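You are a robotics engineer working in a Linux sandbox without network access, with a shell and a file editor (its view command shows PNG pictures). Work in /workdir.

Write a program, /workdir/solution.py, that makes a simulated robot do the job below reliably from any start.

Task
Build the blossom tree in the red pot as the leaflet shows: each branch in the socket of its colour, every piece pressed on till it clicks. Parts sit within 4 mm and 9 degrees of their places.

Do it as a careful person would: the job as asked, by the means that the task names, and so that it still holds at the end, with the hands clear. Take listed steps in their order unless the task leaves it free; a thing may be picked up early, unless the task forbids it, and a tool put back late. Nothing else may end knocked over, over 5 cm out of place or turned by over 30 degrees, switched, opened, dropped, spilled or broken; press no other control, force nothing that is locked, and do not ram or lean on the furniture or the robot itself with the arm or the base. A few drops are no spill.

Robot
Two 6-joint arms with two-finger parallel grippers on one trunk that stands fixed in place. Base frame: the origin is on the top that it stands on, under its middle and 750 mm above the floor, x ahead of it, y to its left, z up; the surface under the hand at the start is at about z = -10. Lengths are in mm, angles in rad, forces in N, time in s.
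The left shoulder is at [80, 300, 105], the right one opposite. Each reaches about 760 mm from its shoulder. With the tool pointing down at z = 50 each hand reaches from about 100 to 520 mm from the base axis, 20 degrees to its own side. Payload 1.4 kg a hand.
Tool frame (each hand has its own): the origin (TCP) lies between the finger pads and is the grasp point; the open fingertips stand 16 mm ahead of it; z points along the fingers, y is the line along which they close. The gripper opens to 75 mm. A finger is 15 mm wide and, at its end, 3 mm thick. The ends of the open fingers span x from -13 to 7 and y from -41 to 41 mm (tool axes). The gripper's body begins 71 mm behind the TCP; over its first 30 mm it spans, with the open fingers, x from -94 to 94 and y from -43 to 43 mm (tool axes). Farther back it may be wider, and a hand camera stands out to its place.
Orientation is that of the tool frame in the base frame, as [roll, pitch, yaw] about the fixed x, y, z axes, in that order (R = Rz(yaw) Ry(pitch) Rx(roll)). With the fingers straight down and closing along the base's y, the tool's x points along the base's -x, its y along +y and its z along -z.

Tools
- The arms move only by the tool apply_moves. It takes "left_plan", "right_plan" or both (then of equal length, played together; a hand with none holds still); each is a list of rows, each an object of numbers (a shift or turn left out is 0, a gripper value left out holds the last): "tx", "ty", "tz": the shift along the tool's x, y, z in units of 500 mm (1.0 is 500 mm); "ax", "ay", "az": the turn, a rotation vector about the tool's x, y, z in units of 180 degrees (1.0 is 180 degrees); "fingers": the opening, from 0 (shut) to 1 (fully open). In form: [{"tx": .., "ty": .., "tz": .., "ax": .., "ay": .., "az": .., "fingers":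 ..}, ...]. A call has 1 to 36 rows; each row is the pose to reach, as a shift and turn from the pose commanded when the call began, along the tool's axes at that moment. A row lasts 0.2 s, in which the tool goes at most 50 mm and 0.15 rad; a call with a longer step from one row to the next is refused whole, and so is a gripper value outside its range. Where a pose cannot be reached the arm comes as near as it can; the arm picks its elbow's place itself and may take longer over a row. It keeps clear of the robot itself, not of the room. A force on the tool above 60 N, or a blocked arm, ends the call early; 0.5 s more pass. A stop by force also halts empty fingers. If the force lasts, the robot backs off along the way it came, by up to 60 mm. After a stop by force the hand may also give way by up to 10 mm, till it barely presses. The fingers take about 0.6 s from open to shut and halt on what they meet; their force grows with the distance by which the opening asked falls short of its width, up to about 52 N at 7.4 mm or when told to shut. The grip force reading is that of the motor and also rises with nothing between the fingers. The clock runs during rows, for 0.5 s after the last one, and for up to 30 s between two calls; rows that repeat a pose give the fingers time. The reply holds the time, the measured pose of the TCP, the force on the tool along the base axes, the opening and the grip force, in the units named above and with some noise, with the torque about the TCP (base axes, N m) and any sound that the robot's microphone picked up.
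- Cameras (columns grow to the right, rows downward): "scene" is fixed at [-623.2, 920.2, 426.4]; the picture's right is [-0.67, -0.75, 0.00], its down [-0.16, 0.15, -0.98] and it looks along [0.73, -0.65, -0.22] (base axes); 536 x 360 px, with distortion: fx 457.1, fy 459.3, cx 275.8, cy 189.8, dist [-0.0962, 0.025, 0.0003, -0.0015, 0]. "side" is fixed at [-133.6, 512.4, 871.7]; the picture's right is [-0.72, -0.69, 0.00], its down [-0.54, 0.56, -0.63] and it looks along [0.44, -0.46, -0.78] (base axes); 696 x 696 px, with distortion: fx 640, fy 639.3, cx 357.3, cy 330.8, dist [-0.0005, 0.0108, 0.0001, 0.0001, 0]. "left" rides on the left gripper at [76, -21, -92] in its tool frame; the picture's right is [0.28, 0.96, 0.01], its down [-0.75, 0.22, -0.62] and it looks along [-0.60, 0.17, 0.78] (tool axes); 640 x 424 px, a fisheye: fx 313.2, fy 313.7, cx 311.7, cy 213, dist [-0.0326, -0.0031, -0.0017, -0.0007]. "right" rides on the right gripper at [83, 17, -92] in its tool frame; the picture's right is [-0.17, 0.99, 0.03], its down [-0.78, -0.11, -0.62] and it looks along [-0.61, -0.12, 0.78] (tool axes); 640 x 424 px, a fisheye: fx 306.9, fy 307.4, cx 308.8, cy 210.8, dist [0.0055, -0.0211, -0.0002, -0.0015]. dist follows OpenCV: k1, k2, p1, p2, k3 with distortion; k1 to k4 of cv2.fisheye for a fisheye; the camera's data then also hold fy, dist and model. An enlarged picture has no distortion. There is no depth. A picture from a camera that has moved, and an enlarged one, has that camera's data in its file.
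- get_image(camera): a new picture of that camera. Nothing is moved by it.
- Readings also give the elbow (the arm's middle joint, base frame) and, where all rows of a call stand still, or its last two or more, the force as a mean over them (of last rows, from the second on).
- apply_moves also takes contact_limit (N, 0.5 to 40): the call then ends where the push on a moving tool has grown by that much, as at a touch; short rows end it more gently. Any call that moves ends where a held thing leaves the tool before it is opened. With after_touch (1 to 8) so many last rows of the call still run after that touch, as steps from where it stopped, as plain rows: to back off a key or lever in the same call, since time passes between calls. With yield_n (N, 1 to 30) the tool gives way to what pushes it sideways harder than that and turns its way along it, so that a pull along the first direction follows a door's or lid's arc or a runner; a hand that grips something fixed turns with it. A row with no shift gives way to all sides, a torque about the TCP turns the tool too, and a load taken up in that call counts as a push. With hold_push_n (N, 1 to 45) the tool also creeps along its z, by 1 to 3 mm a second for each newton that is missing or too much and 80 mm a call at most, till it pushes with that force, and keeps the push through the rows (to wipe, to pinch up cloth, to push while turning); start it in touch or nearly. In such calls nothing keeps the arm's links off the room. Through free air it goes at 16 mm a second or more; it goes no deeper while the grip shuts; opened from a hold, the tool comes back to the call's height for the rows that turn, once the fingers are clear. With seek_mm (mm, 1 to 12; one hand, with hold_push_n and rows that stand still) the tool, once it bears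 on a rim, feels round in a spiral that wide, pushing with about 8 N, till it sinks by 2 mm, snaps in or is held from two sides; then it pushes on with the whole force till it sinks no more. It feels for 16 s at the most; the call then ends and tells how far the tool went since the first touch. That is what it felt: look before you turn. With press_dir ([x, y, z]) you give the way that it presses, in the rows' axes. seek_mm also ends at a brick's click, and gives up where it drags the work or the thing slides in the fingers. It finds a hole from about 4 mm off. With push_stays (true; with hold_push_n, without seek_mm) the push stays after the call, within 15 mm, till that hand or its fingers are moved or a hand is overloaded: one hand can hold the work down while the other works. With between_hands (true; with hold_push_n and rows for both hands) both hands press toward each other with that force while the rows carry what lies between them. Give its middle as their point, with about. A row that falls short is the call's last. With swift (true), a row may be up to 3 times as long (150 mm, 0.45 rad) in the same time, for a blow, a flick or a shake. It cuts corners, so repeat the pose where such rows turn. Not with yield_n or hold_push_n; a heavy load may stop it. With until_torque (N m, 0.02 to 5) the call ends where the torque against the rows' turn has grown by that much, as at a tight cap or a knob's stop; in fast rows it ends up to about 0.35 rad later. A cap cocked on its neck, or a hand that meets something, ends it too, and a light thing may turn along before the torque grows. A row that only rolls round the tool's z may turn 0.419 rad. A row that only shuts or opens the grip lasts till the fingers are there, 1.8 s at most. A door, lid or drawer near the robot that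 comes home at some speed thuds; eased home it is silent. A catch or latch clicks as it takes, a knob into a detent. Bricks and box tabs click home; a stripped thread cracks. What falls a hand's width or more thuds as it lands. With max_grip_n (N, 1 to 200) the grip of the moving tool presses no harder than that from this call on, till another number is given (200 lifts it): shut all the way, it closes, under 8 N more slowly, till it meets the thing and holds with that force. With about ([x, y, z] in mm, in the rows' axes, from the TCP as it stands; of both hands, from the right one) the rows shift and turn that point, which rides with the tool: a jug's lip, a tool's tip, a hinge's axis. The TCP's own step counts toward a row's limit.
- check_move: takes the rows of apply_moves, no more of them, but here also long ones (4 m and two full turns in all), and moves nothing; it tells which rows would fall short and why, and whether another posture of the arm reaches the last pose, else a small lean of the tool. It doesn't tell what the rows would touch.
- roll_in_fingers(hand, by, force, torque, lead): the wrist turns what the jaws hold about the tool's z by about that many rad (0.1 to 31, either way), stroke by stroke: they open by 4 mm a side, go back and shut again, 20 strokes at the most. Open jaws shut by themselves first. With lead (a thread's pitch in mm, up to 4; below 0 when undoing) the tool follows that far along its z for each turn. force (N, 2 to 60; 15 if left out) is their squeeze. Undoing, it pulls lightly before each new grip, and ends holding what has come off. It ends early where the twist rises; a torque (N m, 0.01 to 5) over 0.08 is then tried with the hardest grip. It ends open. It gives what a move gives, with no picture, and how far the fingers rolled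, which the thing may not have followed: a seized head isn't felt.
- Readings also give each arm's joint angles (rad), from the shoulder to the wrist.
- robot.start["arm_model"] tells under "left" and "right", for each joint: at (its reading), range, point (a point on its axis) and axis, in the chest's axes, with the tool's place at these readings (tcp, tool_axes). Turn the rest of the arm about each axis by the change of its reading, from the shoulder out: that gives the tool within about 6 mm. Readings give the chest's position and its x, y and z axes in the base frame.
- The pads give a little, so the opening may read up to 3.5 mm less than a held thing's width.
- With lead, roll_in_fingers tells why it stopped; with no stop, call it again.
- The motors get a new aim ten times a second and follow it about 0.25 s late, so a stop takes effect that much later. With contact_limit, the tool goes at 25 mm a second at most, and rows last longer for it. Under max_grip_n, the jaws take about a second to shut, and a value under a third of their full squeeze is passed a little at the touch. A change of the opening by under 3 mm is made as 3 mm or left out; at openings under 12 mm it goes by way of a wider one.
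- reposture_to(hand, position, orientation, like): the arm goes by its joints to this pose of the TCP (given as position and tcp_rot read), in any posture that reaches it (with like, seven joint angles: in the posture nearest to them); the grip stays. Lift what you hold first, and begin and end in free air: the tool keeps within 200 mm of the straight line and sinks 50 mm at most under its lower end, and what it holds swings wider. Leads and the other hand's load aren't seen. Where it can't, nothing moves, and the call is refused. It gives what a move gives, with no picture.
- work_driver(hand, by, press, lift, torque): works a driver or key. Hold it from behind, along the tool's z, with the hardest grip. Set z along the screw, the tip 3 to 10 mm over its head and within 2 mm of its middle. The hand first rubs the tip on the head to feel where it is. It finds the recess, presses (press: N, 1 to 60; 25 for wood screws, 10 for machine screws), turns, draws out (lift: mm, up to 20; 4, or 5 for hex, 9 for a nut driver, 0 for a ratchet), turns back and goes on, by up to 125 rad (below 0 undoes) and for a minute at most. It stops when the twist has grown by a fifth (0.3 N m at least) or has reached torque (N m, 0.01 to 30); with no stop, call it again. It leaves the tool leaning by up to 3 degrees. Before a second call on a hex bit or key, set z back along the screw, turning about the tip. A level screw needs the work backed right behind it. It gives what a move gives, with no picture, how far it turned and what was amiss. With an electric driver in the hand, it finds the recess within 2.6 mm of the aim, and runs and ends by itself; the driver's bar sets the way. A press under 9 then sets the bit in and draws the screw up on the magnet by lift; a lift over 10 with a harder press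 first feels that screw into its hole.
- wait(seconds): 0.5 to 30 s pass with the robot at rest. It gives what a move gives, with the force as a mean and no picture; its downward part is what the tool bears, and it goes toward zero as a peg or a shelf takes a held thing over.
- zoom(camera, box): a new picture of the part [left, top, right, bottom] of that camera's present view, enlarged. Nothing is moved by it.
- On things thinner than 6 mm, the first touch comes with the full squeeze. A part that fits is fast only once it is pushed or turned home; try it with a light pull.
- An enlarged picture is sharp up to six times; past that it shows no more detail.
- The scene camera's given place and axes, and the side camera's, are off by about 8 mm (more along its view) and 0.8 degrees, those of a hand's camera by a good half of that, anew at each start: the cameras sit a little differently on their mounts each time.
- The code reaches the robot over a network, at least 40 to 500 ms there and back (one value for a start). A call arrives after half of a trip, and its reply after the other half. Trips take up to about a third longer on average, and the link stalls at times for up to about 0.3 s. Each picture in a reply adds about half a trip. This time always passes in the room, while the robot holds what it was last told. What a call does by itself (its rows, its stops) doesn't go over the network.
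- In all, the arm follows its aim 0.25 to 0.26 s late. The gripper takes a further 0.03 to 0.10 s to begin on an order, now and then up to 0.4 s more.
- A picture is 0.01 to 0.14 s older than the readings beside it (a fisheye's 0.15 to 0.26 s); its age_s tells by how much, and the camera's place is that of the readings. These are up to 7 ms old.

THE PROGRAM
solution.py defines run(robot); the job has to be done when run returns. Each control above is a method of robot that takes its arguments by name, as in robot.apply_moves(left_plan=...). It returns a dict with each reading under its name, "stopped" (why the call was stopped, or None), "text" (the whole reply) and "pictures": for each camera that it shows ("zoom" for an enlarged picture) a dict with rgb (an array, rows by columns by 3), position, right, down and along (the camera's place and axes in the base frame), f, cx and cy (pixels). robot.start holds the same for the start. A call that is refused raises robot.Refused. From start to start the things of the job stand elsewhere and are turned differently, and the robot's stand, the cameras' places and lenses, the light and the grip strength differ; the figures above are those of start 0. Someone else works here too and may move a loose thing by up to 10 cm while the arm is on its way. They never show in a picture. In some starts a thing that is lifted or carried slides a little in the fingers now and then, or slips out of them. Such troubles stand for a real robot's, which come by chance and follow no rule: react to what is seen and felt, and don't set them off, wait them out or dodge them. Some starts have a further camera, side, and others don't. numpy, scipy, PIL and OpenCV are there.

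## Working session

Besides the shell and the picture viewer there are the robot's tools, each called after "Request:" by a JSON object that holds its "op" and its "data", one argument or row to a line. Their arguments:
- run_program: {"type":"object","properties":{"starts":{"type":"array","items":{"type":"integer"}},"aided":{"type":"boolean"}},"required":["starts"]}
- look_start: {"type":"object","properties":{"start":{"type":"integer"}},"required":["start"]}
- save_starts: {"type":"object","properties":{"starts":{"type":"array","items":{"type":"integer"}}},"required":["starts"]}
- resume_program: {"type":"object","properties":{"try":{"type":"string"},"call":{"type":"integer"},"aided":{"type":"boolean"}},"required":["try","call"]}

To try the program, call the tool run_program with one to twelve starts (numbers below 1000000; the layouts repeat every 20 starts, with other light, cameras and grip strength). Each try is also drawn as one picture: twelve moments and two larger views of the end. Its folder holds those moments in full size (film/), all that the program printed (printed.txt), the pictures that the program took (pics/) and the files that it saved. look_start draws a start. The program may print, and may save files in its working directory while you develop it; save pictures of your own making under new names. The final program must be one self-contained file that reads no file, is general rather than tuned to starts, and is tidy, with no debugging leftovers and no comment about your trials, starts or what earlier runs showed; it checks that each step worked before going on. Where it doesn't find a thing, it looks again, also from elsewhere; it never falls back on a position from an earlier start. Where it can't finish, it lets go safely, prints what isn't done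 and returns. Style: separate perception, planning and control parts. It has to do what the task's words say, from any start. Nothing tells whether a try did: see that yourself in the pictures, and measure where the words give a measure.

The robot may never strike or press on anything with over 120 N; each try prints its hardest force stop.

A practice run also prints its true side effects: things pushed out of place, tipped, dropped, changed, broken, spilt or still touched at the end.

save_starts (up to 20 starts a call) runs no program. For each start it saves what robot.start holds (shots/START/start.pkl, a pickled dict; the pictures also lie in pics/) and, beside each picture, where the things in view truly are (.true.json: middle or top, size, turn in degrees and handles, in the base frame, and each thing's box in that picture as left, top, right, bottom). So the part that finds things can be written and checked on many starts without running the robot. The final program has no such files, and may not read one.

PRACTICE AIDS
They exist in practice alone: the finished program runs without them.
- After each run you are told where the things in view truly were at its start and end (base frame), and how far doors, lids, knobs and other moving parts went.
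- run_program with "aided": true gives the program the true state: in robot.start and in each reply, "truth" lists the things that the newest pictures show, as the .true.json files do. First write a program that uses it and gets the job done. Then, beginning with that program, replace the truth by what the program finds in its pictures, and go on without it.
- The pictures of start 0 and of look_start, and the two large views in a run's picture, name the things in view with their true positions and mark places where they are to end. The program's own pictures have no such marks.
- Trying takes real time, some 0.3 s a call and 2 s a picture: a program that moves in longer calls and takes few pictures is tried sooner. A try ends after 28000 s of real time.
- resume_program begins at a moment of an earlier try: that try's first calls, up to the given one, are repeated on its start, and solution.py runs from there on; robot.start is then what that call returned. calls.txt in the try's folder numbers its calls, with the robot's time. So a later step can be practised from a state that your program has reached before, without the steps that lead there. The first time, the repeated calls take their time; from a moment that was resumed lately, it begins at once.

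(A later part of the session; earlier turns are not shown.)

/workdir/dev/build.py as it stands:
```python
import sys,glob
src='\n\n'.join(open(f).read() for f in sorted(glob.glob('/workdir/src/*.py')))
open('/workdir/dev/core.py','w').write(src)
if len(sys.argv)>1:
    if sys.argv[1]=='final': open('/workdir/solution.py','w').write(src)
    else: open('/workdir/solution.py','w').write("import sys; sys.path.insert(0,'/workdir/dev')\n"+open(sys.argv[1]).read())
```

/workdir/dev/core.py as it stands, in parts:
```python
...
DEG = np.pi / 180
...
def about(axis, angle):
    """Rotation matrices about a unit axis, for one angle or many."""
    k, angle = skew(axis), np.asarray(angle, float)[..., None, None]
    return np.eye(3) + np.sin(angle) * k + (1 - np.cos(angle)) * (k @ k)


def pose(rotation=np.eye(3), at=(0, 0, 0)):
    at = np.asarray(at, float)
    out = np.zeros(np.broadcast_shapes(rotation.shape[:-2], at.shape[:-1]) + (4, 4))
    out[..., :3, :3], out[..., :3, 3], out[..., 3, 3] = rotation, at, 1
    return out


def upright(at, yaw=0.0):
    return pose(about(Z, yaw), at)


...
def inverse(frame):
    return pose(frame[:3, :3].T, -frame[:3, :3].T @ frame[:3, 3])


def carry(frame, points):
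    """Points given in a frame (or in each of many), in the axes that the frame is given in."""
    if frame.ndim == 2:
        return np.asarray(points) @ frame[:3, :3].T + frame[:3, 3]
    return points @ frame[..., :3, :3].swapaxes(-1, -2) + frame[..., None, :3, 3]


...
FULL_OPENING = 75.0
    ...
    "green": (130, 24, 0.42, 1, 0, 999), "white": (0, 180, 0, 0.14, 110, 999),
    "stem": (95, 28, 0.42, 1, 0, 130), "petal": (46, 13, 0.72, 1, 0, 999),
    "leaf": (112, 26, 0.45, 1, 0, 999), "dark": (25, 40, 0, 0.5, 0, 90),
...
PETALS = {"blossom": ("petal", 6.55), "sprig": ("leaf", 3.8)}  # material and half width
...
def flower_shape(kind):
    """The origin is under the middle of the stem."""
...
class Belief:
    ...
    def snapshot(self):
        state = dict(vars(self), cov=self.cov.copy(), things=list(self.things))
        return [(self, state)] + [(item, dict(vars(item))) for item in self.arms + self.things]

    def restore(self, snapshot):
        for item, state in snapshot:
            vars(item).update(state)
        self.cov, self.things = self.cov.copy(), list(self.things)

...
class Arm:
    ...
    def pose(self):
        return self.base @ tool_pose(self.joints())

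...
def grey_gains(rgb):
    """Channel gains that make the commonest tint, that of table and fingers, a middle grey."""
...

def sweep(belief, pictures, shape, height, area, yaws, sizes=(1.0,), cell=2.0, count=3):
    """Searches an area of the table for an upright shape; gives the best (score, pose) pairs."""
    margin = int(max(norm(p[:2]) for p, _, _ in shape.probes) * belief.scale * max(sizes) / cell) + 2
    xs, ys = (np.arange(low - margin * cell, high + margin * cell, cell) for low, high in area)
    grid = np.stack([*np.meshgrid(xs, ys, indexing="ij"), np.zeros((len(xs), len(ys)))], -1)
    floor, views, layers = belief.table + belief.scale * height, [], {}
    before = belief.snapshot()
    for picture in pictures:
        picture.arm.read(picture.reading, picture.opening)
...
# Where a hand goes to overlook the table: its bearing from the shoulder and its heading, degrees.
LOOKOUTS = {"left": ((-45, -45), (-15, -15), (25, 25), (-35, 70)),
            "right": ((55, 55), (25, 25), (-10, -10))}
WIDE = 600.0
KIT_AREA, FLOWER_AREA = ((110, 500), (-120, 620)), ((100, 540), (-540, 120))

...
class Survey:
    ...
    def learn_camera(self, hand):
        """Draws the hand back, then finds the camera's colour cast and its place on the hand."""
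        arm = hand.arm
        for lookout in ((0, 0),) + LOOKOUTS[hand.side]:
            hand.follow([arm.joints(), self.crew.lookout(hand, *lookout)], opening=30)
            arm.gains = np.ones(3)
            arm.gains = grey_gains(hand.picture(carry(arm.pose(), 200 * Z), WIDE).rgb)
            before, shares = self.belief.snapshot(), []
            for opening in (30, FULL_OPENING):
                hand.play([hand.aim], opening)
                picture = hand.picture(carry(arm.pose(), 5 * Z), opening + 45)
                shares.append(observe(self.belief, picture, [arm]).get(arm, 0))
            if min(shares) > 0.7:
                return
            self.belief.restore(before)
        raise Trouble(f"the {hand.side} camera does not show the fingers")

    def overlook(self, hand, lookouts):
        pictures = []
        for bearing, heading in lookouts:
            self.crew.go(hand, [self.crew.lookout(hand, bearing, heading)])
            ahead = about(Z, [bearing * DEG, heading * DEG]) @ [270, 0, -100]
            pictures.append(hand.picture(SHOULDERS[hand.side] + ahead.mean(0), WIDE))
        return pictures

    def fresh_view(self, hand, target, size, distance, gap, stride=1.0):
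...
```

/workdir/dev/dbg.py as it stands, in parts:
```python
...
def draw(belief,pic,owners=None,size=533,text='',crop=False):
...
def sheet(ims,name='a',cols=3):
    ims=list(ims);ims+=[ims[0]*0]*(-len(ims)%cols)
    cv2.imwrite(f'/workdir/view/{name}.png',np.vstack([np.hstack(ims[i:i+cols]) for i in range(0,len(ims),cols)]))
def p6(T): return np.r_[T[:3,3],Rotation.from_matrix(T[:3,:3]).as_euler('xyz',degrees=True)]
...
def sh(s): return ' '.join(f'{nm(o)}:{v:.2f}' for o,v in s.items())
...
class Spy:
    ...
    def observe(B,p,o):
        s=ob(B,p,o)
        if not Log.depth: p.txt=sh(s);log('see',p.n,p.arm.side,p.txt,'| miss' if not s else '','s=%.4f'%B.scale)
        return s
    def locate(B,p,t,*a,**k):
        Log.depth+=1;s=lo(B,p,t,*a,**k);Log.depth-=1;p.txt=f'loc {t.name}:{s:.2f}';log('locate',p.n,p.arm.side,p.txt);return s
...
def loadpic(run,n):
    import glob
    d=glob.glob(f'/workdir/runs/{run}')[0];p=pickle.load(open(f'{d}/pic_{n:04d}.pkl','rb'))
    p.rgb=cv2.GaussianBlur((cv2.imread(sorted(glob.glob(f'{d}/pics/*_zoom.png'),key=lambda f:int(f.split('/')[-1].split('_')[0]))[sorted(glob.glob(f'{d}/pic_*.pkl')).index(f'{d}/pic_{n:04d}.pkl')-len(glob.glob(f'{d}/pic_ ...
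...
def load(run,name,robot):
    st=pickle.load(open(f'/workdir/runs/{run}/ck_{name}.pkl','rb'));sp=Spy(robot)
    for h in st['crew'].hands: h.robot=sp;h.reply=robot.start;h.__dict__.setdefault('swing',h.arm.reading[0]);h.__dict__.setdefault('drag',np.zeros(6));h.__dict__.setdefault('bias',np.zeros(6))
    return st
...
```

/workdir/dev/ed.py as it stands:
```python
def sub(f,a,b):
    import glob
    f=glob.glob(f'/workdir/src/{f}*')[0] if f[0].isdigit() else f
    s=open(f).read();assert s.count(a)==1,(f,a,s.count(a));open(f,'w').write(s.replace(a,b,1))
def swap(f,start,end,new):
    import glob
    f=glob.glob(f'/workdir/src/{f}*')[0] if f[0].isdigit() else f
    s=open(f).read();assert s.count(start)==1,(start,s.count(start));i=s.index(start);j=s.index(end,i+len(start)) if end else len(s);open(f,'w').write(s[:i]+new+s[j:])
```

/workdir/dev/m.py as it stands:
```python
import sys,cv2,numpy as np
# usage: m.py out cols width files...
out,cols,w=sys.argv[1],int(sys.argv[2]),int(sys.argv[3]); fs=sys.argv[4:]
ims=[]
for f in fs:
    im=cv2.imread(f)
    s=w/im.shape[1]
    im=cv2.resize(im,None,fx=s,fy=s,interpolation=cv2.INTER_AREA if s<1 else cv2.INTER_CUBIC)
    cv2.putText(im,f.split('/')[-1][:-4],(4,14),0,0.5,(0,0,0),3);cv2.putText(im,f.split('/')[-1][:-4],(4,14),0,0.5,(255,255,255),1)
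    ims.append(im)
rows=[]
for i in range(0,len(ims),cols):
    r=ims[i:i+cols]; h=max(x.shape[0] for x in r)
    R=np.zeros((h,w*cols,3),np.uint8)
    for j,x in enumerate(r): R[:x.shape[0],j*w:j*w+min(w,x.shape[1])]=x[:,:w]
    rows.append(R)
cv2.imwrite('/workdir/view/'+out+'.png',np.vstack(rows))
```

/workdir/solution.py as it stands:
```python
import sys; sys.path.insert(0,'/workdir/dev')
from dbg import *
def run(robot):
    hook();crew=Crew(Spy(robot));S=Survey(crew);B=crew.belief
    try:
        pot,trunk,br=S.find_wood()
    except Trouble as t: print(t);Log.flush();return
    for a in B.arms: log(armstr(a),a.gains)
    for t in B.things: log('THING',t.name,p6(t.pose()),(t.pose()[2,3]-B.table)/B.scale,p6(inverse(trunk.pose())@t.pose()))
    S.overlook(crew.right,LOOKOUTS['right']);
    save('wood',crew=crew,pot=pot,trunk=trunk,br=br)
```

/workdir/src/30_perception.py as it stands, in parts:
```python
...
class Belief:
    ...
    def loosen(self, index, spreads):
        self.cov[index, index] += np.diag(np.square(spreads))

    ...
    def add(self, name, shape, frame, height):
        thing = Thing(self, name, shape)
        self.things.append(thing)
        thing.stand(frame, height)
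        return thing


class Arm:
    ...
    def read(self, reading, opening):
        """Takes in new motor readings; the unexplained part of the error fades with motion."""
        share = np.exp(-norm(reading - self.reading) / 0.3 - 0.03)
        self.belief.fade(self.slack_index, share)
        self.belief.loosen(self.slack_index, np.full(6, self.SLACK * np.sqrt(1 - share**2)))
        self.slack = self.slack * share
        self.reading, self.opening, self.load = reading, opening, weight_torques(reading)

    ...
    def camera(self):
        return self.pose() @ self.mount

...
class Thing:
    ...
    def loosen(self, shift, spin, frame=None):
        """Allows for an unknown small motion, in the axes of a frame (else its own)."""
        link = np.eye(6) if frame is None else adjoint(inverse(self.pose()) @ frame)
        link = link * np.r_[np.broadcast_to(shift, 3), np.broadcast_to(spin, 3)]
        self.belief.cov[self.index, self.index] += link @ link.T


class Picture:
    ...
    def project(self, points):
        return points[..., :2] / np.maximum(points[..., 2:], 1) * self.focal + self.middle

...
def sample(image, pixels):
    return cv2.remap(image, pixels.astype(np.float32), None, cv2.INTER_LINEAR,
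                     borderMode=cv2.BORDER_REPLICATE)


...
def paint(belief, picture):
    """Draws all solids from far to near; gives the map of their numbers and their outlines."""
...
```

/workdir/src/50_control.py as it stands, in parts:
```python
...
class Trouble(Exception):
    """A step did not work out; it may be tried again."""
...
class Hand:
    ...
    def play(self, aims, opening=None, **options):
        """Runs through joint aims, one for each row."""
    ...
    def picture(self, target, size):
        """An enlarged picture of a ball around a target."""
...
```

Request:
{"op": "run_program", "data": {
  "starts": [21,22,23,24,25,28,29,31,34,38],
  "aided": true
}}

```text
start 21: the program ran to its end; ended at 135 s after 68 calls; force stops 0; side effects: none; picture: runs/019_start21/film.png
truly, at the start (base frame, mm): tree trunk middle [419.0, 71.0, 82.0], turned -96.0 degrees; red banded branch middle [317.0, 362.0, 39.0], turned -68.0 degrees; blue banded branch middle [397.0, 221.0, 39.0], turned 59.0 degrees; white banded branch middle [411.0, 360.0, 39.0], turned -144.0 degrees; green banded branch middle [304.0, 238.0, 39.0], turned 132.0 degrees; yellow blossom middle [358.0, -258.0, 20.0], turned -97.0 degrees; yellow blossom middle [234.0, -361.0, 20.0], turned -104.0 degrees; yellow blossom middle [234.0, -314.0, 20.0], turned -82.0 degrees; yellow blossom middle [302.0, -423.0, 20.0], turned -78.0 degrees; green leaf sprig middle [345.0, -387.0, 20.0], turned -104.0 degrees; yellow blossom middle [300.0, -309.0, 20.0], turned -108.0 degrees; yellow blossom middle [250.0, -420.0, 20.0], turned -96.0 degrees; green leaf sprig middle [262.0, -236.0, 20.0], turned -106.0 degrees; yellow blossom middle [383.0, -212.0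, 20.0], turned -82.0 degrees; yellow blossom middle [357.0, -321.0, 20.0], turned -111.0 degrees; green leaf sprig middle [309.0, -259.0, 20.0], turned -101.0 degrees
truly, at the end (base frame, mm): tree trunk middle [419.0, 71.0, 82.0], turned -96.0 degrees; red banded branch middle [317.0, 362.0, 39.0], turned -68.0 degrees; blue banded branch middle [397.0, 221.0, 39.0], turned 59.0 degrees; white banded branch middle [411.0, 360.0, 39.0], turned -144.0 degrees; green banded branch middle [304.0, 238.0, 39.0], turned 132.0 degrees; yellow blossom middle [358.0, -258.0, 20.0], turned -97.0 degrees; yellow blossom middle [234.0, -361.0, 20.0], turned -104.0 degrees; yellow blossom middle [234.0, -314.0, 20.0], turned -82.0 degrees; yellow blossom middle [302.0, -423.0, 20.0], turned -78.0 degrees; green leaf sprig middle [345.0, -387.0, 20.0], turned -104.0 degrees; yellow blossom middle [300.0, -309.0, 20.0], turned -108.0 degrees; yellow blossom middle [250.0, -420.0, 20.0], turned -96.0 degrees; green leaf sprig middle [262.0, -236.0, 20.0], turned -106.0 degrees; yellow blossom middle [383.0, -212.0, 20.0], turned -82.0 degrees; yellow blossom middle [357.0, -321.0, 20.0], turned -111.0 degrees; green leaf sprig middle [309.0, -259.0, 20.0], turned -101.0 degrees

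start 22: the program ran to its end; ended at 126 s after 67 calls; force stops 0; side effects: none; picture: runs/019_start22/film.png
truly, at the start (base frame, mm): tree trunk middle [390.0, 158.0, 73.0], turned -84.0 degrees; red banded branch middle [236.0, 427.0, 33.0], turned -56.0 degrees; blue banded branch middle [335.0, 304.0, 33.0], turned 71.0 degrees; white banded branch middle [322.0, 442.0, 33.0], turned -132.0 degrees; green banded branch middle [248.0, 302.0, 33.0], turned 144.0 degrees; yellow blossom middle [360.0, -236.0, 15.0], turned -92.0 degrees; yellow blossom middle [293.0, -287.0, 15.0], turned -82.0 degrees; yellow blossom middle [352.0, -168.0, 15.0], turned -71.0 degrees; yellow blossom middle [414.0, -216.0, 15.0], turned -100.0 degrees; green leaf sprig middle [378.0, -325.0, 15.0], turned -85.0 degrees; yellow blossom middle [302.0, -179.0, 15.0], turned -83.0 degrees; yellow blossom middle [304.0, -232.0, 15.0], turned -77.0 degrees; green leaf sprig middle [288.0, -129.0, 15.0], turned -77.0 degrees; yellow blossom middle [413.0, -169.0, 15.0], turned -91.0 degrees; yellow blossom middle [414.0, -296.0, 15.0], turned -73.0 degrees; green leaf sprig middle [300.0, -352.0, 15.0], turned -74.0 degrees
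truly, at the end (base frame, mm): tree trunk middle [390.0, 158.0, 73.0], turned -84.0 degrees; red banded branch middle [236.0, 427.0, 33.0], turned -56.0 degrees; blue banded branch middle [335.0, 304.0, 33.0], turned 71.0 degrees; white banded branch middle [322.0, 442.0, 33.0], turned -132.0 degrees; green banded branch middle [248.0, 302.0, 33.0], turned 144.0 degrees; yellow blossom middle [360.0, -236.0, 15.0], turned -92.0 degrees; yellow blossom middle [293.0, -287.0, 15.0], turned -82.0 degrees; yellow blossom middle [352.0, -168.0, 15.0], turned -71.0 degrees; yellow blossom middle [414.0, -216.0, 15.0], turned -100.0 degrees; green leaf sprig middle [378.0, -325.0, 15.0], turned -85.0 degrees; yellow blossom middle [302.0, -179.0, 15.0], turned -83.0 degrees; yellow blossom middle [304.0, -232.0, 15.0], turned -77.0 degrees; green leaf sprig middle [288.0, -129.0, 15.0], turned -77.0 degrees; yellow blossom middle [413.0, -169.0, 15.0], turned -91.0 degrees; yellow blossom middle [414.0, -296.0, 15.0], turned -73.0 degrees; green leaf sprig middle [300.0, -352.0, 15.0], turned -74.0 degrees

start 23: the program ran to its end; ended at 119 s after 67 calls; force stops 0; side effects: none; picture: runs/019_start23/film.png
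truly, at the start (base frame, mm): tree trunk middle [403.0, 156.0, 78.0], turned -85.0 degrees; red banded branch middle [253.0, 427.0, 37.0], turned -57.0 degrees; blue banded branch middle [352.0, 302.0, 37.0], turned 70.0 degrees; white banded branch middle [341.0, 441.0, 37.0], turned -133.0 degrees; green banded branch middle [263.0, 302.0, 37.0], turned 143.0 degrees; yellow blossom middle [299.0, -133.0, 19.0], turned -85.0 degrees; yellow blossom middle [424.0, -170.0, 19.0], turned -76.0 degrees; yellow blossom middle [363.0, -187.0, 19.0], turned -93.0 degrees; yellow blossom middle [373.0, -352.0, 19.0], turned -76.0 degrees; green leaf sprig middle [344.0, -122.0, 19.0], turned -95.0 degrees; yellow blossom middle [313.0, -177.0, 19.0], turned -94.0 degrees; yellow blossom middle [362.0, -242.0, 19.0], turned -96.0 degrees; green leaf sprig middle [303.0, -338.0, 19.0], turned -92.0 degrees; yellow blossom middle [393.0, -134.0, 19.0], turned -74.0 degrees; yellow blossom middle [416.0, -303.0, 19.0], turned -101.0 degrees; green leaf sprig middle [313.0, -233.0, 19.0], turned -81.0 degrees
truly, at the end (base frame, mm): tree trunk middle [403.0, 156.0, 78.0], turned -85.0 degrees; red banded branch middle [253.0, 427.0, 37.0], turned -57.0 degrees; blue banded branch middle [352.0, 302.0, 37.0], turned 70.0 degrees; white banded branch middle [341.0, 441.0, 37.0], turned -133.0 degrees; green banded branch middle [263.0, 302.0, 37.0], turned 143.0 degrees; yellow blossom middle [299.0, -133.0, 19.0], turned -85.0 degrees; yellow blossom middle [424.0, -170.0, 19.0], turned -76.0 degrees; yellow blossom middle [363.0, -187.0, 19.0], turned -93.0 degrees; yellow blossom middle [373.0, -352.0, 19.0], turned -76.0 degrees; green leaf sprig middle [344.0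, -122.0, 19.0], turned -95.0 degrees; yellow blossom middle [313.0, -177.0, 19.0], turned -94.0 degrees; yellow blossom middle [362.0, -242.0, 19.0], turned -96.0 degrees; green leaf sprig middle [303.0, -338.0, 19.0], turned -92.0 degrees; yellow blossom middle [393.0, -134.0, 19.0], turned -74.0 degrees; yellow blossom middle [416.0, -303.0, 19.0], turned -101.0 degrees; green leaf sprig middle [313.0, -233.0, 19.0], turned -81.0 degrees

start 24: the program ran to its end; ended at 110 s after 67 calls; force stops 0; side effects: none; picture: runs/019_start24/film.png
truly, at the start (base frame, mm): tree trunk middle [394.0, 94.0, 78.0], turned -93.0 degrees; red banded branch middle [283.0, 383.0, 37.0], turned -65.0 degrees; blue banded branch middle [363.0, 246.0, 37.0], turned 62.0 degrees; white banded branch middle [371.0, 385.0, 37.0], turned -141.0 degrees; green banded branch middle [275.0, 258.0, 37.0], turned 135.0 degrees; yellow blossom middle [261.0, -168.0, 19.0], turned -104.0 degrees; yellow blossom middle [245.0, -283.0, 19.0], turned -93.0 degrees; yellow blossom middle [295.0, -339.0, 19.0], turned -93.0 degrees; yellow blossom middle [300.0, -387.0, 19.0], turned -87.0 degrees; green leaf sprig middle [228.0, -396.0, 19.0], turned -103.0 degrees; yellow blossom middle [367.0, -226.0, 19.0], turned -76.0 degrees; yellow blossom middle [352.0, -282.0, 19.0], turned -93.0 degrees; green leaf sprig middle [257.0, -238.0, 19.0], turned -88.0 degrees; yellow blossom middle [302.0, -296.0, 19.0], turned -91.0 degrees; yellow blossom middle [335.0, -355.0, 19.0], turned -82.0 degrees; green leaf sprig middle [249.0, -328.0, 19.0], turned -82.0 degrees
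truly, at the end (base frame, mm): tree trunk middle [394.0, 94.0, 78.0], turned -93.0 degrees; red banded branch middle [283.0, 383.0, 37.0], turned -65.0 degrees; blue banded branch middle [363.0, 246.0, 37.0], turned 62.0 degrees; white banded branch middle [371.0, 385.0, 37.0], turned -141.0 degrees; green banded branch middle [275.0, 258.0, 37.0], turned 135.0 degrees; yellow blossom middle [261.0, -168.0, 19.0], turned -104.0 degrees; yellow blossom middle [245.0, -283.0, 19.0], turned -93.0 degrees; yellow blossom middle [295.0, -339.0, 19.0], turned -93.0 degrees; yellow blossom middle [300.0, -387.0, 19.0], turned -87.0 degrees; green leaf sprig middle [228.0, -396.0, 19.0], turned -103.0 degrees; yellow blossom middle [367.0, -226.0, 19.0], turned -76.0 degrees; yellow blossom middle [352.0, -282.0, 19.0], turned -93.0 degrees; green leaf sprig middle [257.0, -238.0, 19.0], turned -88.0 degrees; yellow blossom middle [302.0, -296.0, 19.0], turned -91.0 degrees; yellow blossom middle [335.0, -355.0, 19.0], turned -82.0 degrees; green leaf sprig middle [249.0, -328.0, 19.0], turned -82.0 degrees

start 25: the program ran to its end; ended at 26 s after 32 calls; force stops 0; side effects: none; picture: runs/019_start25/film.png
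truly, at the start (base frame, mm): tree trunk middle [344.0, 76.0, 78.0], turned -92.0 degrees; red banded branch middle [220.0, 358.0, 34.0], turned -64.0 degrees; blue banded branch middle [312.0, 224.0, 34.0], turned 63.0 degrees; white banded branch middle [316.0, 363.0, 34.0], turned -140.0 degrees; green banded branch middle [217.0, 234.0, 34.0], turned 136.0 degrees; yellow blossom middle [215.0, -177.0, 14.0], turned -107.0 degrees; yellow blossom middle [186.0, -374.0, 14.0], turned -85.0 degrees; yellow blossom middle [211.0, -311.0, 14.0], turned -88.0 degrees; yellow blossom middle [276.0, -419.0, 14.0], turned -76.0 degrees; green leaf sprig middle [295.0, -345.0, 14.0], turned -101.0 degrees; yellow blossom middle [270.0, -191.0, 14.0], turned -85.0 degrees; yellow blossom middle [243.0, -385.0, 14.0], turned -90.0 degrees; green leaf sprig middle [268.0, -300.0, 14.0], turned -98.0 degrees; yellow blossom middle [333.0, -194.0, 14.0], turned -90.0 degrees; yellow blossom middle [208.0, -417.0, 14.0], turned -81.0 degrees; green leaf sprig middle [208.0, -255.0, 14.0], turned -96.0 degrees
truly, at the end (base frame, mm): tree trunk middle [344.0, 76.0, 78.0], turned -92.0 degrees; red banded branch middle [220.0, 358.0, 34.0], turned -64.0 degrees; blue banded branch middle [312.0, 224.0, 34.0], turned 63.0 degrees; white banded branch middle [316.0, 363.0, 34.0], turned -140.0 degrees; green banded branch middle [217.0, 234.0, 34.0], turned 136.0 degrees; yellow blossom middle [215.0, -177.0, 14.0], turned -107.0 degrees; yellow blossom middle [186.0, -374.0, 14.0], turned -85.0 degrees; yellow blossom middle [211.0, -311.0, 14.0], turned -88.0 degrees; yellow blossom middle [276.0, -419.0, 14.0], turned -76.0 degrees; green leaf sprig middle [295.0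, -345.0, 14.0], turned -101.0 degrees; yellow blossom middle [270.0, -191.0, 14.0], turned -85.0 degrees; yellow blossom middle [243.0, -385.0, 14.0], turned -90.0 degrees; green leaf sprig middle [268.0, -300.0, 14.0], turned -98.0 degrees; yellow blossom middle [333.0, -194.0, 14.0], turned -90.0 degrees; yellow blossom middle [208.0, -417.0, 14.0], turned -81.0 degrees; green leaf sprig middle [208.0, -255.0, 14.0], turned -96.0 degrees
the right camera does not show the fingers

start 28: the program ran to its end; ended at 121 s after 67 calls; force stops 0; side effects: none; picture: runs/019_start28/film.png
truly, at the start (base frame, mm): tree trunk middle [378.0, 207.0, 76.0], turned -78.0 degrees; red banded branch middle [196.0, 457.0, 35.0], turned -50.0 degrees; blue banded branch middle [309.0, 346.0, 35.0], turned 77.0 degrees; white banded branch middle [280.0, 482.0, 35.0], turned -126.0 degrees; green banded branch middle [221.0, 334.0, 35.0], turned 150.0 degrees; yellow blossom middle [341.0, -196.0, 17.0], turned -81.0 degrees; yellow blossom middle [347.0, -256.0, 17.0], turned -75.0 degrees; yellow blossom middle [374.0, -135.0, 17.0], turned -78.0 degrees; yellow blossom middle [406.0, -301.0, 17.0], turned -64.0 degrees; green leaf sprig middle [447.0, -180.0, 17.0], turned -88.0 degrees; yellow blossom middle [396.0, -191.0, 17.0], turned -88.0 degrees; yellow blossom middle [361.0, -304.0, 17.0], turned -74.0 degrees; green leaf sprig middle [333.0, -148.0, 17.0], turned -84.0 degrees; yellow blossom middle [425.0, -64.0, 17.0], turned -78.0 degrees; yellow blossom middle [448.0, -242.0, 17.0], turned -85.0 degrees; green leaf sprig middle [310.0, -104.0, 17.0], turned -85.0 degrees
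truly, at the end (base frame, mm): tree trunk middle [378.0, 207.0, 76.0], turned -78.0 degrees; red banded branch middle [196.0, 457.0, 35.0], turned -50.0 degrees; blue banded branch middle [309.0, 346.0, 35.0], turned 77.0 degrees; white banded branch middle [280.0, 482.0, 35.0], turned -126.0 degrees; green banded branch middle [221.0, 334.0, 35.0], turned 150.0 degrees; yellow blossom middle [341.0, -196.0, 17.0], turned -81.0 degrees; yellow blossom middle [347.0, -256.0, 17.0], turned -75.0 degrees; yellow blossom middle [374.0, -135.0, 17.0], turned -78.0 degrees; yellow blossom middle [406.0, -301.0, 17.0], turned -64.0 degrees; green leaf sprig middle [447.0, -180.0, 17.0], turned -88.0 degrees; yellow blossom middle [396.0, -191.0, 17.0], turned -88.0 degrees; yellow blossom middle [361.0, -304.0, 17.0], turned -74.0 degrees; green leaf sprig middle [333.0, -148.0, 17.0], turned -84.0 degrees; yellow blossom middle [425.0, -64.0, 17.0], turned -78.0 degrees; yellow blossom middle [448.0, -242.0, 17.0], turned -85.0 degrees; green leaf sprig middle [310.0, -104.0, 17.0], turned -85.0 degrees

start 29: the program ran to its end; ended at 132 s after 67 calls; force stops 0; side effects: none; picture: runs/019_start29/film.png
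truly, at the start (base frame, mm): tree trunk middle [396.0, 165.0, 74.0], turned -86.0 degrees; red banded branch middle [246.0, 436.0, 32.0], turned -58.0 degrees; blue banded branch middle [346.0, 311.0, 32.0], turned 69.0 degrees; white banded branch middle [335.0, 450.0, 32.0], turned -134.0 degrees; green banded branch middle [255.0, 311.0, 32.0], turned 142.0 degrees; yellow blossom middle [299.0, -111.0, 14.0], turned -75.0 degrees; yellow blossom middle [408.0, -168.0, 14.0], turned -77.0 degrees; yellow blossom middle [353.0, -175.0, 14.0], turned -77.0 degrees; yellow blossom middle [380.0, -317.0, 14.0], turned -94.0 degrees; green leaf sprig middle [310.0, -224.0, 14.0], turned -76.0 degrees; yellow blossom middle [361.0, -226.0, 14.0], turned -102.0 degrees; yellow blossom middle [301.0, -345.0, 14.0], turned -84.0 degrees; green leaf sprig middle [313.0, -154.0, 14.0], turned -67.0 degrees; yellow blossom middle [337.0, -284.0, 14.0], turned -93.0 degrees; yellow blossom middle [403.0, -279.0, 14.0], turned -87.0 degrees; green leaf sprig middle [294.0, -289.0, 14.0], turned -95.0 degrees
truly, at the end (base frame, mm): tree trunk middle [396.0, 165.0, 74.0], turned -86.0 degrees; red banded branch middle [246.0, 436.0, 32.0], turned -58.0 degrees; blue banded branch middle [346.0, 311.0, 32.0], turned 69.0 degrees; white banded branch middle [335.0, 450.0, 32.0], turned -134.0 degrees; green banded branch middle [255.0, 311.0, 32.0], turned 142.0 degrees; yellow blossom middle [299.0, -111.0, 14.0], turned -75.0 degrees; yellow blossom middle [408.0, -168.0, 14.0], turned -77.0 degrees; yellow blossom middle [353.0, -175.0, 14.0], turned -77.0 degrees; yellow blossom middle [380.0, -317.0, 14.0], turned -94.0 degrees; green leaf sprig middle [310.0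, -224.0, 14.0], turned -76.0 degrees; yellow blossom middle [361.0, -226.0, 14.0], turned -102.0 degrees; yellow blossom middle [301.0, -345.0, 14.0], turned -84.0 degrees; green leaf sprig middle [313.0, -154.0, 14.0], turned -67.0 degrees; yellow blossom middle [337.0, -284.0, 14.0], turned -93.0 degrees; yellow blossom middle [403.0, -279.0, 14.0], turned -87.0 degrees; green leaf sprig middle [294.0, -289.0, 14.0], turned -95.0 degrees

start 31: the program ran to its end; ended at 104 s after 61 calls; force stops 0; side effects: none; picture: runs/019_start31/film.png
truly, at the start (base frame, mm): tree trunk middle [364.0, 218.0, 81.0], turned -76.0 degrees; red banded branch middle [167.0, 456.0, 37.0], turned -47.0 degrees; blue banded branch middle [292.0, 351.0, 37.0], turned 80.0 degrees; white banded branch middle [258.0, 486.0, 37.0], turned -123.0 degrees; green banded branch middle [198.0, 335.0, 37.0], turned 153.0 degrees; yellow blossom middle [312.0, -63.0, 17.0], turned -80.0 degrees; yellow blossom middle [403.0, -170.0, 17.0], turned -82.0 degrees; yellow blossom middle [372.0, -111.0, 17.0], turned -70.0 degrees; yellow blossom middle [408.0, -291.0, 17.0], turned -79.0 degrees; green leaf sprig middle [333.0, -188.0, 17.0], turned -76.0 degrees; yellow blossom middle [337.0, -237.0, 17.0], turned -82.0 degrees; yellow blossom middle [348.0, -307.0, 17.0], turned -95.0 degrees; green leaf sprig middle [330.0, -136.0, 17.0], turned -89.0 degrees; yellow blossom middle [451.0, -149.0, 17.0], turned -68.0 degrees; yellow blossom middle [427.0, -51.0, 17.0], turned -56.0 degrees; green leaf sprig middle [443.0, -210.0, 17.0], turned -74.0 degrees
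truly, at the end (base frame, mm): tree trunk middle [364.0, 218.0, 81.0], turned -76.0 degrees; red banded branch middle [167.0, 456.0, 37.0], turned -47.0 degrees; blue banded branch middle [292.0, 351.0, 37.0], turned 80.0 degrees; white banded branch middle [258.0, 486.0, 37.0], turned -123.0 degrees; green banded branch middle [198.0, 335.0, 37.0], turned 153.0 degrees; yellow blossom middle [312.0, -63.0, 17.0], turned -80.0 degrees; yellow blossom middle [403.0, -170.0, 17.0], turned -82.0 degrees; yellow blossom middle [372.0, -111.0, 17.0], turned -70.0 degrees; yellow blossom middle [408.0, -291.0, 17.0], turned -79.0 degrees; green leaf sprig middle [333.0, -188.0, 17.0], turned -76.0 degrees; yellow blossom middle [337.0, -237.0, 17.0], turned -82.0 degrees; yellow blossom middle [348.0, -307.0, 17.0], turned -95.0 degrees; green leaf sprig middle [330.0, -136.0, 17.0], turned -89.0 degrees; yellow blossom middle [451.0, -149.0, 17.0], turned -68.0 degrees; yellow blossom middle [427.0, -51.0, 17.0], turned -56.0 degrees; green leaf sprig middle [443.0, -210.0, 17.0], turned -74.0 degrees
the green branch was not found

start 34: the program ran to its end; ended at 116 s after 67 calls; force stops 0; side effects: none; picture: runs/019_start34/film.png
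truly, at the start (base frame, mm): tree trunk middle [397.0, 119.0, 78.0], turned -93.0 degrees; red banded branch middle [282.0, 406.0, 35.0], turned -65.0 degrees; blue banded branch middle [368.0, 269.0, 35.0], turned 62.0 degrees; white banded branch middle [376.0, 408.0, 35.0], turned -141.0 degrees; green banded branch middle [275.0, 281.0, 35.0], turned 135.0 degrees; yellow blossom middle [311.0, -262.0, 16.0], turned -77.0 degrees; yellow blossom middle [228.0, -323.0, 16.0], turned -79.0 degrees; yellow blossom middle [305.0, -215.0, 16.0], turned -95.0 degrees; yellow blossom middle [295.0, -387.0, 16.0], turned -103.0 degrees; green leaf sprig middle [256.0, -214.0, 16.0], turned -90.0 degrees; yellow blossom middle [366.0, -268.0, 16.0], turned -96.0 degrees; yellow blossom middle [245.0, -380.0, 16.0], turned -101.0 degrees; green leaf sprig middle [364.0, -196.0, 16.0], turned -90.0 degrees; yellow blossom middle [355.0, -149.0, 16.0], turned -79.0 degrees; yellow blossom middle [251.0, -273.0, 16.0], turned -98.0 degrees; green leaf sprig middle [339.0, -339.0, 16.0], turned -88.0 degrees
truly, at the end (base frame, mm): tree trunk middle [397.0, 119.0, 78.0], turned -93.0 degrees; red banded branch middle [282.0, 406.0, 35.0], turned -65.0 degrees; blue banded branch middle [368.0, 269.0, 35.0], turned 62.0 degrees; white banded branch middle [376.0, 408.0, 35.0], turned -141.0 degrees; green banded branch middle [275.0, 281.0, 35.0], turned 135.0 degrees; yellow blossom middle [311.0, -262.0, 16.0], turned -77.0 degrees; yellow blossom middle [228.0, -323.0, 16.0], turned -79.0 degrees; yellow blossom middle [305.0, -215.0, 16.0], turned -95.0 degrees; yellow blossom middle [295.0, -387.0, 16.0], turned -103.0 degrees; green leaf sprig middle [256.0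, -214.0, 16.0], turned -90.0 degrees; yellow blossom middle [366.0, -268.0, 16.0], turned -96.0 degrees; yellow blossom middle [245.0, -380.0, 16.0], turned -101.0 degrees; green leaf sprig middle [364.0, -196.0, 16.0], turned -90.0 degrees; yellow blossom middle [355.0, -149.0, 16.0], turned -79.0 degrees; yellow blossom middle [251.0, -273.0, 16.0], turned -98.0 degrees; green leaf sprig middle [339.0, -339.0, 16.0], turned -88.0 degrees

start 38: the program ran to its end; ended at 123 s after 67 calls; force stops 0; side effects: none; picture: runs/019_start38/film.png
truly, at the start (base frame, mm): tree trunk middle [376.0, 220.0, 75.0], turned -77.0 degrees; red banded branch middle [189.0, 467.0, 34.0], turned -49.0 degrees; blue banded branch middle [305.0, 357.0, 34.0], turned 78.0 degrees; white banded branch middle [274.0, 493.0, 33.0], turned -125.0 degrees; green banded branch middle [216.0, 345.0, 33.0], turned 151.0 degrees; yellow blossom middle [315.0, -70.0, 15.0], turned -72.0 degrees; yellow blossom middle [382.0, -161.0, 15.0], turned -75.0 degrees; yellow blossom middle [382.0, -114.0, 15.0], turned -90.0 degrees; yellow blossom middle [405.0, -267.0, 15.0], turned -67.0 degrees; green leaf sprig middle [362.0, -276.0, 15.0], turned -68.0 degrees; yellow blossom middle [335.0, -112.0, 15.0], turned -93.0 degrees; yellow blossom middle [428.0, -150.0, 15.0], turned -66.0 degrees; green leaf sprig middle [335.0, -240.0, 15.0], turned -64.0 degrees; yellow blossom middle [345.0, -188.0, 15.0], turned -81.0 degrees; yellow blossom middle [453.0, -235.0, 15.0], turned -81.0 degrees; green leaf sprig middle [430.0, -48.0, 15.0], turned -65.0 degrees
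truly, at the end (base frame, mm): tree trunk middle [376.0, 220.0, 75.0], turned -77.0 degrees; red banded branch middle [189.0, 467.0, 34.0], turned -49.0 degrees; blue banded branch middle [305.0, 357.0, 34.0], turned 78.0 degrees; white banded branch middle [274.0, 493.0, 33.0], turned -125.0 degrees; green banded branch middle [216.0, 345.0, 33.0], turned 151.0 degrees; yellow blossom middle [315.0, -70.0, 15.0], turned -72.0 degrees; yellow blossom middle [382.0, -161.0, 15.0], turned -75.0 degrees; yellow blossom middle [382.0, -114.0, 15.0], turned -90.0 degrees; yellow blossom middle [405.0, -267.0, 15.0], turned -67.0 degrees; green leaf sprig middle [362.0, -276.0, 15.0], turned -68.0 degrees; yellow blossom middle [335.0, -112.0, 15.0], turned -93.0 degrees; yellow blossom middle [428.0, -150.0, 15.0], turned -66.0 degrees; green leaf sprig middle [335.0, -240.0, 15.0], turned -64.0 degrees; yellow blossom middle [345.0, -188.0, 15.0], turned -81.0 degrees; yellow blossom middle [453.0, -235.0, 15.0], turned -81.0 degrees; green leaf sprig middle [430.0, -48.0, 15.0], turned -65.0 degrees
```

```bash
cd /workdir/dev; rm -f ../view/a.png; grep -h "THING pot" ../runs/019_start*/log.txt | cut -d' ' -f6- | cut -c1-150; cut -c1-60 ../runs/019_start25/log.txt; ls ../runs/019_start31 | grep ov_ | tr '\n' ' '; python3 m.py a 4 400 ../runs/019_start25/ov_00{10,12,14,18}.jpg ../runs/019_start31/ov_00{31,33,35,37}.jpg
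```

```text
[274.09  63.19  38.25  -0.13   0.18  -4.76] 44.345913234018155 [-136.64  -26.5    21.25   -0.1     0.23   -1.62]
[254.   148.28  36.78  -0.13   0.21  24.03] 44.34179779624137 [-118.03    6.91   19.89    0.05    0.34   16.02]
[288.45 123.63  37.98  -0.11   0.18  -2.11] 44.28790203228974 [-118.07  -16.94   20.12   -0.09    0.29   -7.62]
[247.61  62.84  38.3   -0.15   0.19  -3.79] 44.36660695611103 [-136.39  -26.5    20.14   -0.15    0.35   -1.46]
[247.23 150.01  38.03  -0.19   0.11   1.17] 44.19429777410798 [-121.26  -22.97   19.76   -0.07    0.25  -12.1 ]
[261.32 104.72  35.4   -0.05   0.16   1.78] 44.461919308660235 [-112.37  -29.15   20.36   -0.01    0.2    -2.6 ]
[252.55  92.18  39.54  -0.31   0.09  -3.2 ] 44.4313775864912 [-136.85  -26.3    21.3    -0.16    0.16   -1.44]
[250.13 147.13  38.38  -0.     0.2   -2.65] 44.34669339427056 [-121.08  -38.12   20.09    0.02    0.31  -14.73]
[0 0s 0] start
[6 4s 10] see 6 left left:0.97  s=1.0000
[8 5s 12] see 8 left left:0.96  s=1.0000
[12 8s 18] see 12 right right:0.53  s=1.0000
[14 10s 20] see 14 right  | miss s=1.0000
[18 14s 25] see 18 right right:0.52  s=1.0000
[20 15s 27] see 20 right  | miss s=1.0000
[24 19s 31] see 24 right right:0.56  s=1.0000
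[26 20s 33] see 26 right  | miss s=1.0000
[30 24s 38] see 30 right right:0.52  s=1.0000
[32 26s 40] see 32 right  | miss s=1.0000
ov_0004.jpg ov_0006.jpg ov_0008.jpg ov_0010.jpg ov_0012.jpg ov_0014.jpg ov_0016.jpg ov_0018.jpg ov_0020.jpg ov_0022.jpg ov_0024.jpg ov_0026.jpg ov_0028.jpg ov_0031.jpg ov_0033.jpg ov_0035.jpg ov_0037.jpg ov_0039.jpg ov_0041.jpg ov_0043.jpg ov_0045.jpg ov_0047.jpg ov_0049.jpg ov_0051.jpg ov_0053.jpg ov_0055.jpg ov_0057.jpg ov_0059.jpg ov_0061.jpg 
```

View /workdir/view/a.png

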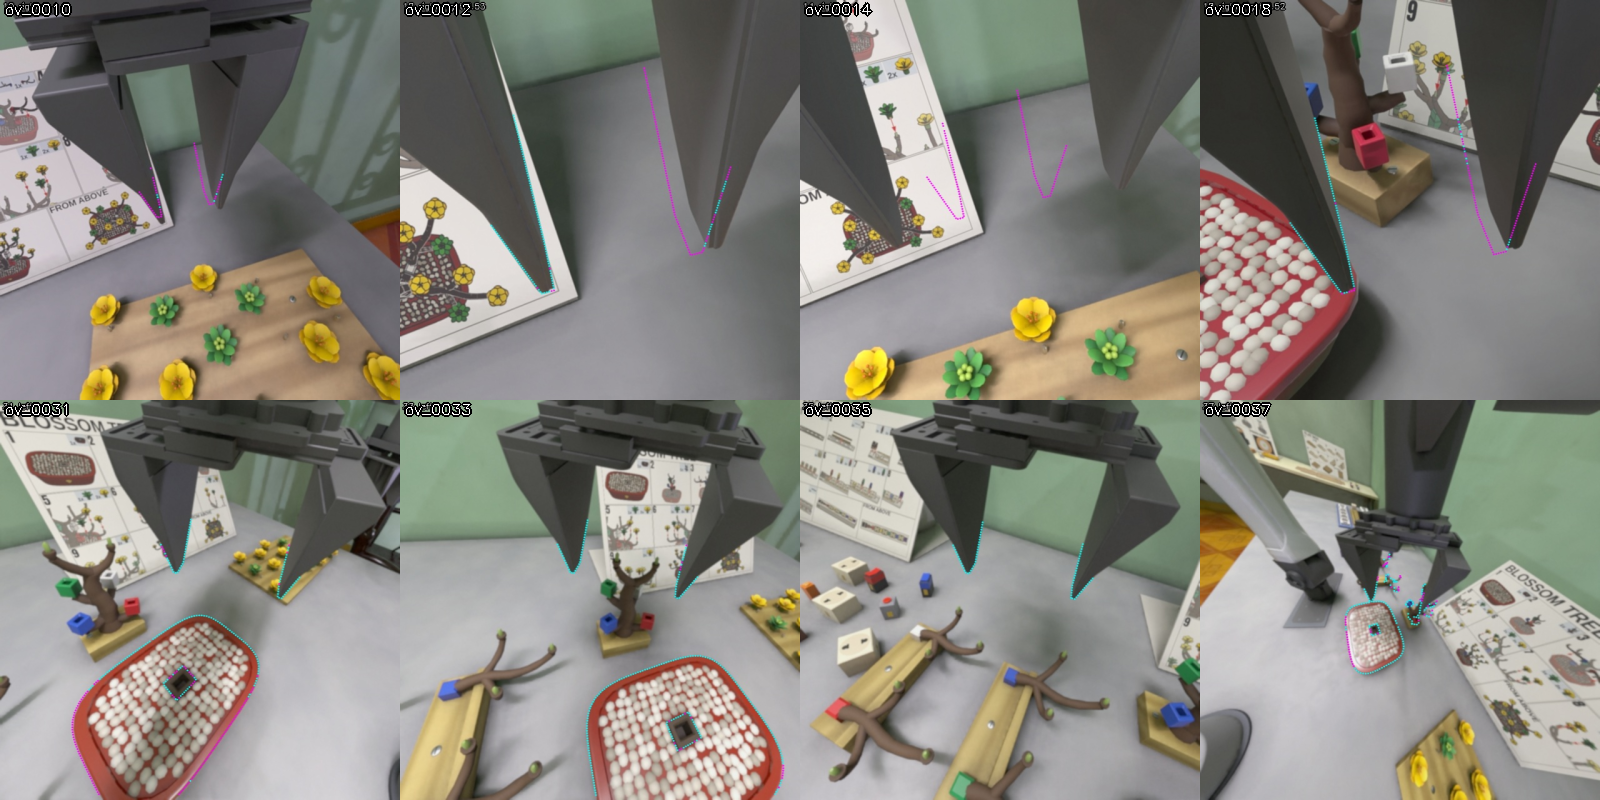

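```bash
cd /workdir/dev; python3 - <<'E'
from ed import *
swap('60','''            before, shares = self.belief.snapshot(), []
            for opening in (30, FULL_OPENING):''','''        raise Trouble(f"the {hand.side} camera''','''            pictures = []
            for opening in (30, FULL_OPENING):
                hand.play([hand.aim], opening)
                pictures.append(hand.picture(carry(arm.pose(), 5 * Z), opening + 45))
            if fit_mount(self.belief, pictures):
                return
''')
sub('30','''def sweep(''','''def fit_mount(belief, pictures):
    """Finds a camera's place on its hand from pictures of the fingers; tells if that worked."""
    arm, before = pictures[0].arm, belief.snapshot()
    best, result = 0.7, before
    for depth in (0, 5, -5, 10, -10, 15, -15):
        belief.restore(before)
        arm.mount = arm.mount @ pose(at=depth * Z)
        share = min(observe(belief, picture, [arm]).get(arm, 0) for picture in pictures)
        if share > best + 0.02:
            best, result = share, belief.snapshot()
    belief.restore(result)
    return result is not before


def sweep(''')
swap('60','''            ahead = about(Z, [bearing''','''        return pictures''','''            pictures.append(hand.wide_picture())
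''')
sub('60','grey_gains(hand.picture(carry(arm.pose(), 200 * Z), WIDE).rgb)','grey_gains(hand.wide_picture().rgb)')
sub('60','WIDE = 600.0\n','')
sub('60','(25, 25), (-35, 70))','(25, 25), (5, 105))')
open('/workdir/src/50_control.py','a').write('''
    def wide_picture(self):
        return self.picture(carry(self.arm.pose(), 200 * Z), 1000.0)
''')
E
python3 build.py
cat > u1.py <<'E'
from dbg import *
import glob
for d in sorted(glob.glob('/workdir/runs/019_*')):
  r=d.split('/')[-1]
  for ns in ((6,8),(12,14)):
    ps=[loadpic(r,n) for n in ns];a=ps[0].arm;ps[1].arm=a;m=a.mount;t=time.time()
    print(r,fit_mount(a.belief,ps),p6(inverse(m)@a.mount),[sh(observe(a.belief,p,[a])) for p in ps],'%.1f'%(time.time()-t))
E
python3 u1.py
```

```text
019_start21 True [-3.9  -0.78  2.41  0.57 -0.52  0.44] ['left:0.98', 'left:0.94'] 0.4
019_start21 True [-3.    0.91 -0.18  0.34  0.21 -0.22] ['right:0.94', 'right:0.88'] 0.4
019_start22 True [-1.71 -2.12 -1.17  0.33 -0.02  0.55] ['left:0.97', 'left:0.92'] 0.4
019_start22 True [-3.92 -0.21  4.99  0.08 -0.28 -0.08] ['right:0.92', 'right:0.97'] 0.4
019_start23 True [ 0.59  1.47 -3.4  -0.29 -0.17 -0.03] ['left:0.93', 'left:0.96'] 0.4
019_start23 True [-0.53  1.06  5.64 -0.26 -0.31 -0.54] ['right:0.97', 'right:0.97'] 0.3
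019_start24 True [-0.22  1.97  2.31  0.07  0.03  0.33] ['left:0.92', 'left:0.96'] 0.4
019_start24 True [-2.72 -4.7   6.61  0.38  0.02 -0.11] ['right:0.96', 'right:0.95'] 0.3
019_start25 True [ 4.8  -5.82  6.97  0.41  0.11  0.54] ['left:0.95', 'left:0.95'] 0.3
019_start25 True [ 3.68  1.87 11.58  0.18 -0.1   0.13] ['right:0.92', 'right:0.82'] 0.3
019_start28 True [ 4.14 -1.66  5.35  0.25 -0.16  0.01] ['left:0.95', 'left:0.90'] 0.3
019_start28 True [ -2.42   0.26 -12.82   0.09  -0.08  -0.09] ['right:0.92', 'right:0.92'] 0.4
019_start29 True [ 4.24 -2.5   1.45 -0.01  0.09 -0.05] ['left:0.98', 'left:0.96'] 0.4
019_start29 True [-1.    4.66  0.4   0.42  0.15 -0.03] ['right:0.94', 'right:0.97'] 0.4
019_start31 True [ 1.05 -2.26 -4.08  0.33  0.01  0.14] ['left:0.98', 'left:0.87'] 0.4
019_start31 True [-1.56  0.42  3.77  0.35 -0.01 -0.72] ['right:0.94', 'right:0.95'] 0.3
019_start34 True [-3.59 -3.66 -3.03  0.08  0.07  0.21] ['left:0.98', 'left:0.92'] 0.3
019_start34 True [-0.64  1.21  1.3   0.28  0.46  0.03] ['right:0.91', 'right:0.95'] 0.4
019_start38 True [ 0.07 -1.63 -3.63  0.21 -0.1   0.15] ['left:0.91', 'left:0.94'] 0.4
019_start38 True [ -0.73  -0.86 -11.23   0.15   0.04  -0.23] ['right:0.98', 'right:0.92'] 0.3
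```

```bash
cd /workdir/dev; python3 - <<'E'
from ed import *
sub('20','"petal": (46, 13, 0.72, 1, 0, 999)','"petal": (49, 12, 0.6, 1, 0, 999)')
open('/workdir/src/30_perception.py','a').write('''

def spot_flowers(belief, picture, area, height, cell=2.0):
    """Yellow and green patches of a flower's size that no known thing explains.

    Gives (score, kind, place) for each, supposing that it lies at a height over the table.
    """
    picture.arm.read(picture.reading, picture.opening)
    xs, ys = (np.arange(low, high, cell) for low, high in area)
    grid = np.stack(np.meshgrid(xs, ys, belief.table + height, indexing="ij"), -1)[:, :, 0]
    pixels = picture.project(carry(inverse(picture.arm.camera()), grid))
    free = cv2.erode(np.float32(paint(belief, picture)[0] < 0), np.ones((5, 5)), borderValue=0)
    shown, (red, green, blue) = sample(free, pixels), cv2.split(sample(picture.rgb, pixels) + 8)
    radii = cell / belief.scale * np.hypot(*np.mgrid[-14:15, -14:15])
    disc, rim = (np.float32(part / part.sum()) for part in (radii < 12, abs(radii - 22) < 4))

    def mean(image, kernel):
        return cv2.filter2D(image * shown, -1, kernel) / (cv2.filter2D(shown, -1, kernel) + 0.01)

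    tints = {"blossom": (green - blue - 3 * np.maximum(green - red, 0)) / np.maximum(red, green),
             "sprig": (green - np.maximum(red, blue)) / green}
    spots = []
    for kind, tint in tints.items():
        score = mean(np.maximum(tint, 0), disc) - mean(np.maximum(tint, 0), rim)
        score *= cv2.filter2D(shown, -1, disc) > 0.9
        peaks = (score == cv2.dilate(score, np.uint8(radii < 26))) & (score > 0.09)
        spots += [(value, kind, place) for value, place in zip(score[peaks], grid[peaks])]
    return sorted(spots, key=lambda spot: -spot[0])
''')
E
python3 build.py
cat > u2.py <<'E'
from dbg import *
import glob
class R: start={};Refused=Exception
ims=[]
for d in sorted(glob.glob('/workdir/runs/019_*/ck_wood.pkl')):
    r=d.split('/')[-2];st=load(r,'wood',R);B=st['crew'].belief;a=B.arms[1]
    for n in (65,67):
        p=loadpic(r,n);p.arm=a;t=time.time()
        S=spot_flowers(B,p,FLOWER_AREA,26);sh_=[]
        for v,k,pl in S:
            f=B.add(k,flower_shape(k),upright(pl),10);f.loosen(0,[0,0,10*DEG])
            s=locate(B,p,f,[f.local@upright((0,0,0),y*DEG) for y in range(0,72,9)],4);sh_.append(s)
            if not s:B.things.remove(f)
        print(r[4:],n,' '.join('%s%.0f/%.0f'%(k[0],100*v,100*s) for (v,k,_),s in zip(S,sh_)),'%.1f'%(time.time()-t))
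        if n==65: ims.append(draw(B,p,[t for t in B.things if t.name in PETALS],400,r,True))
    print(len(B.things)-6)
sheet(ims,cols=4)
E
rm -f ../view/a.png; python3 u2.py
```

```text
Traceback (most recent call last):
  File "/workdir/dev/u2.py", line 8, in <module>
    p=loadpic(r,n);p.arm=a;t=time.time()
  File "/workdir/dev/dbg.py", line 67, in loadpic
    d=glob.glob(f'/workdir/runs/{run}')[0];p=pickle.load(open(f'{d}/pic_{n:04d}.pkl','rb'))
                                                         ~~~~^^^^^^^^^^^^^^^^^^^^^^^^^^^^^
FileNotFoundError: [Errno 2] No such file or directory: '/workdir/runs/019_start21/pic_0065.pkl'
```

View /workdir/view/a.png

```text
The path /workdir/view/a.png does not exist. Please provide a valid path.
```

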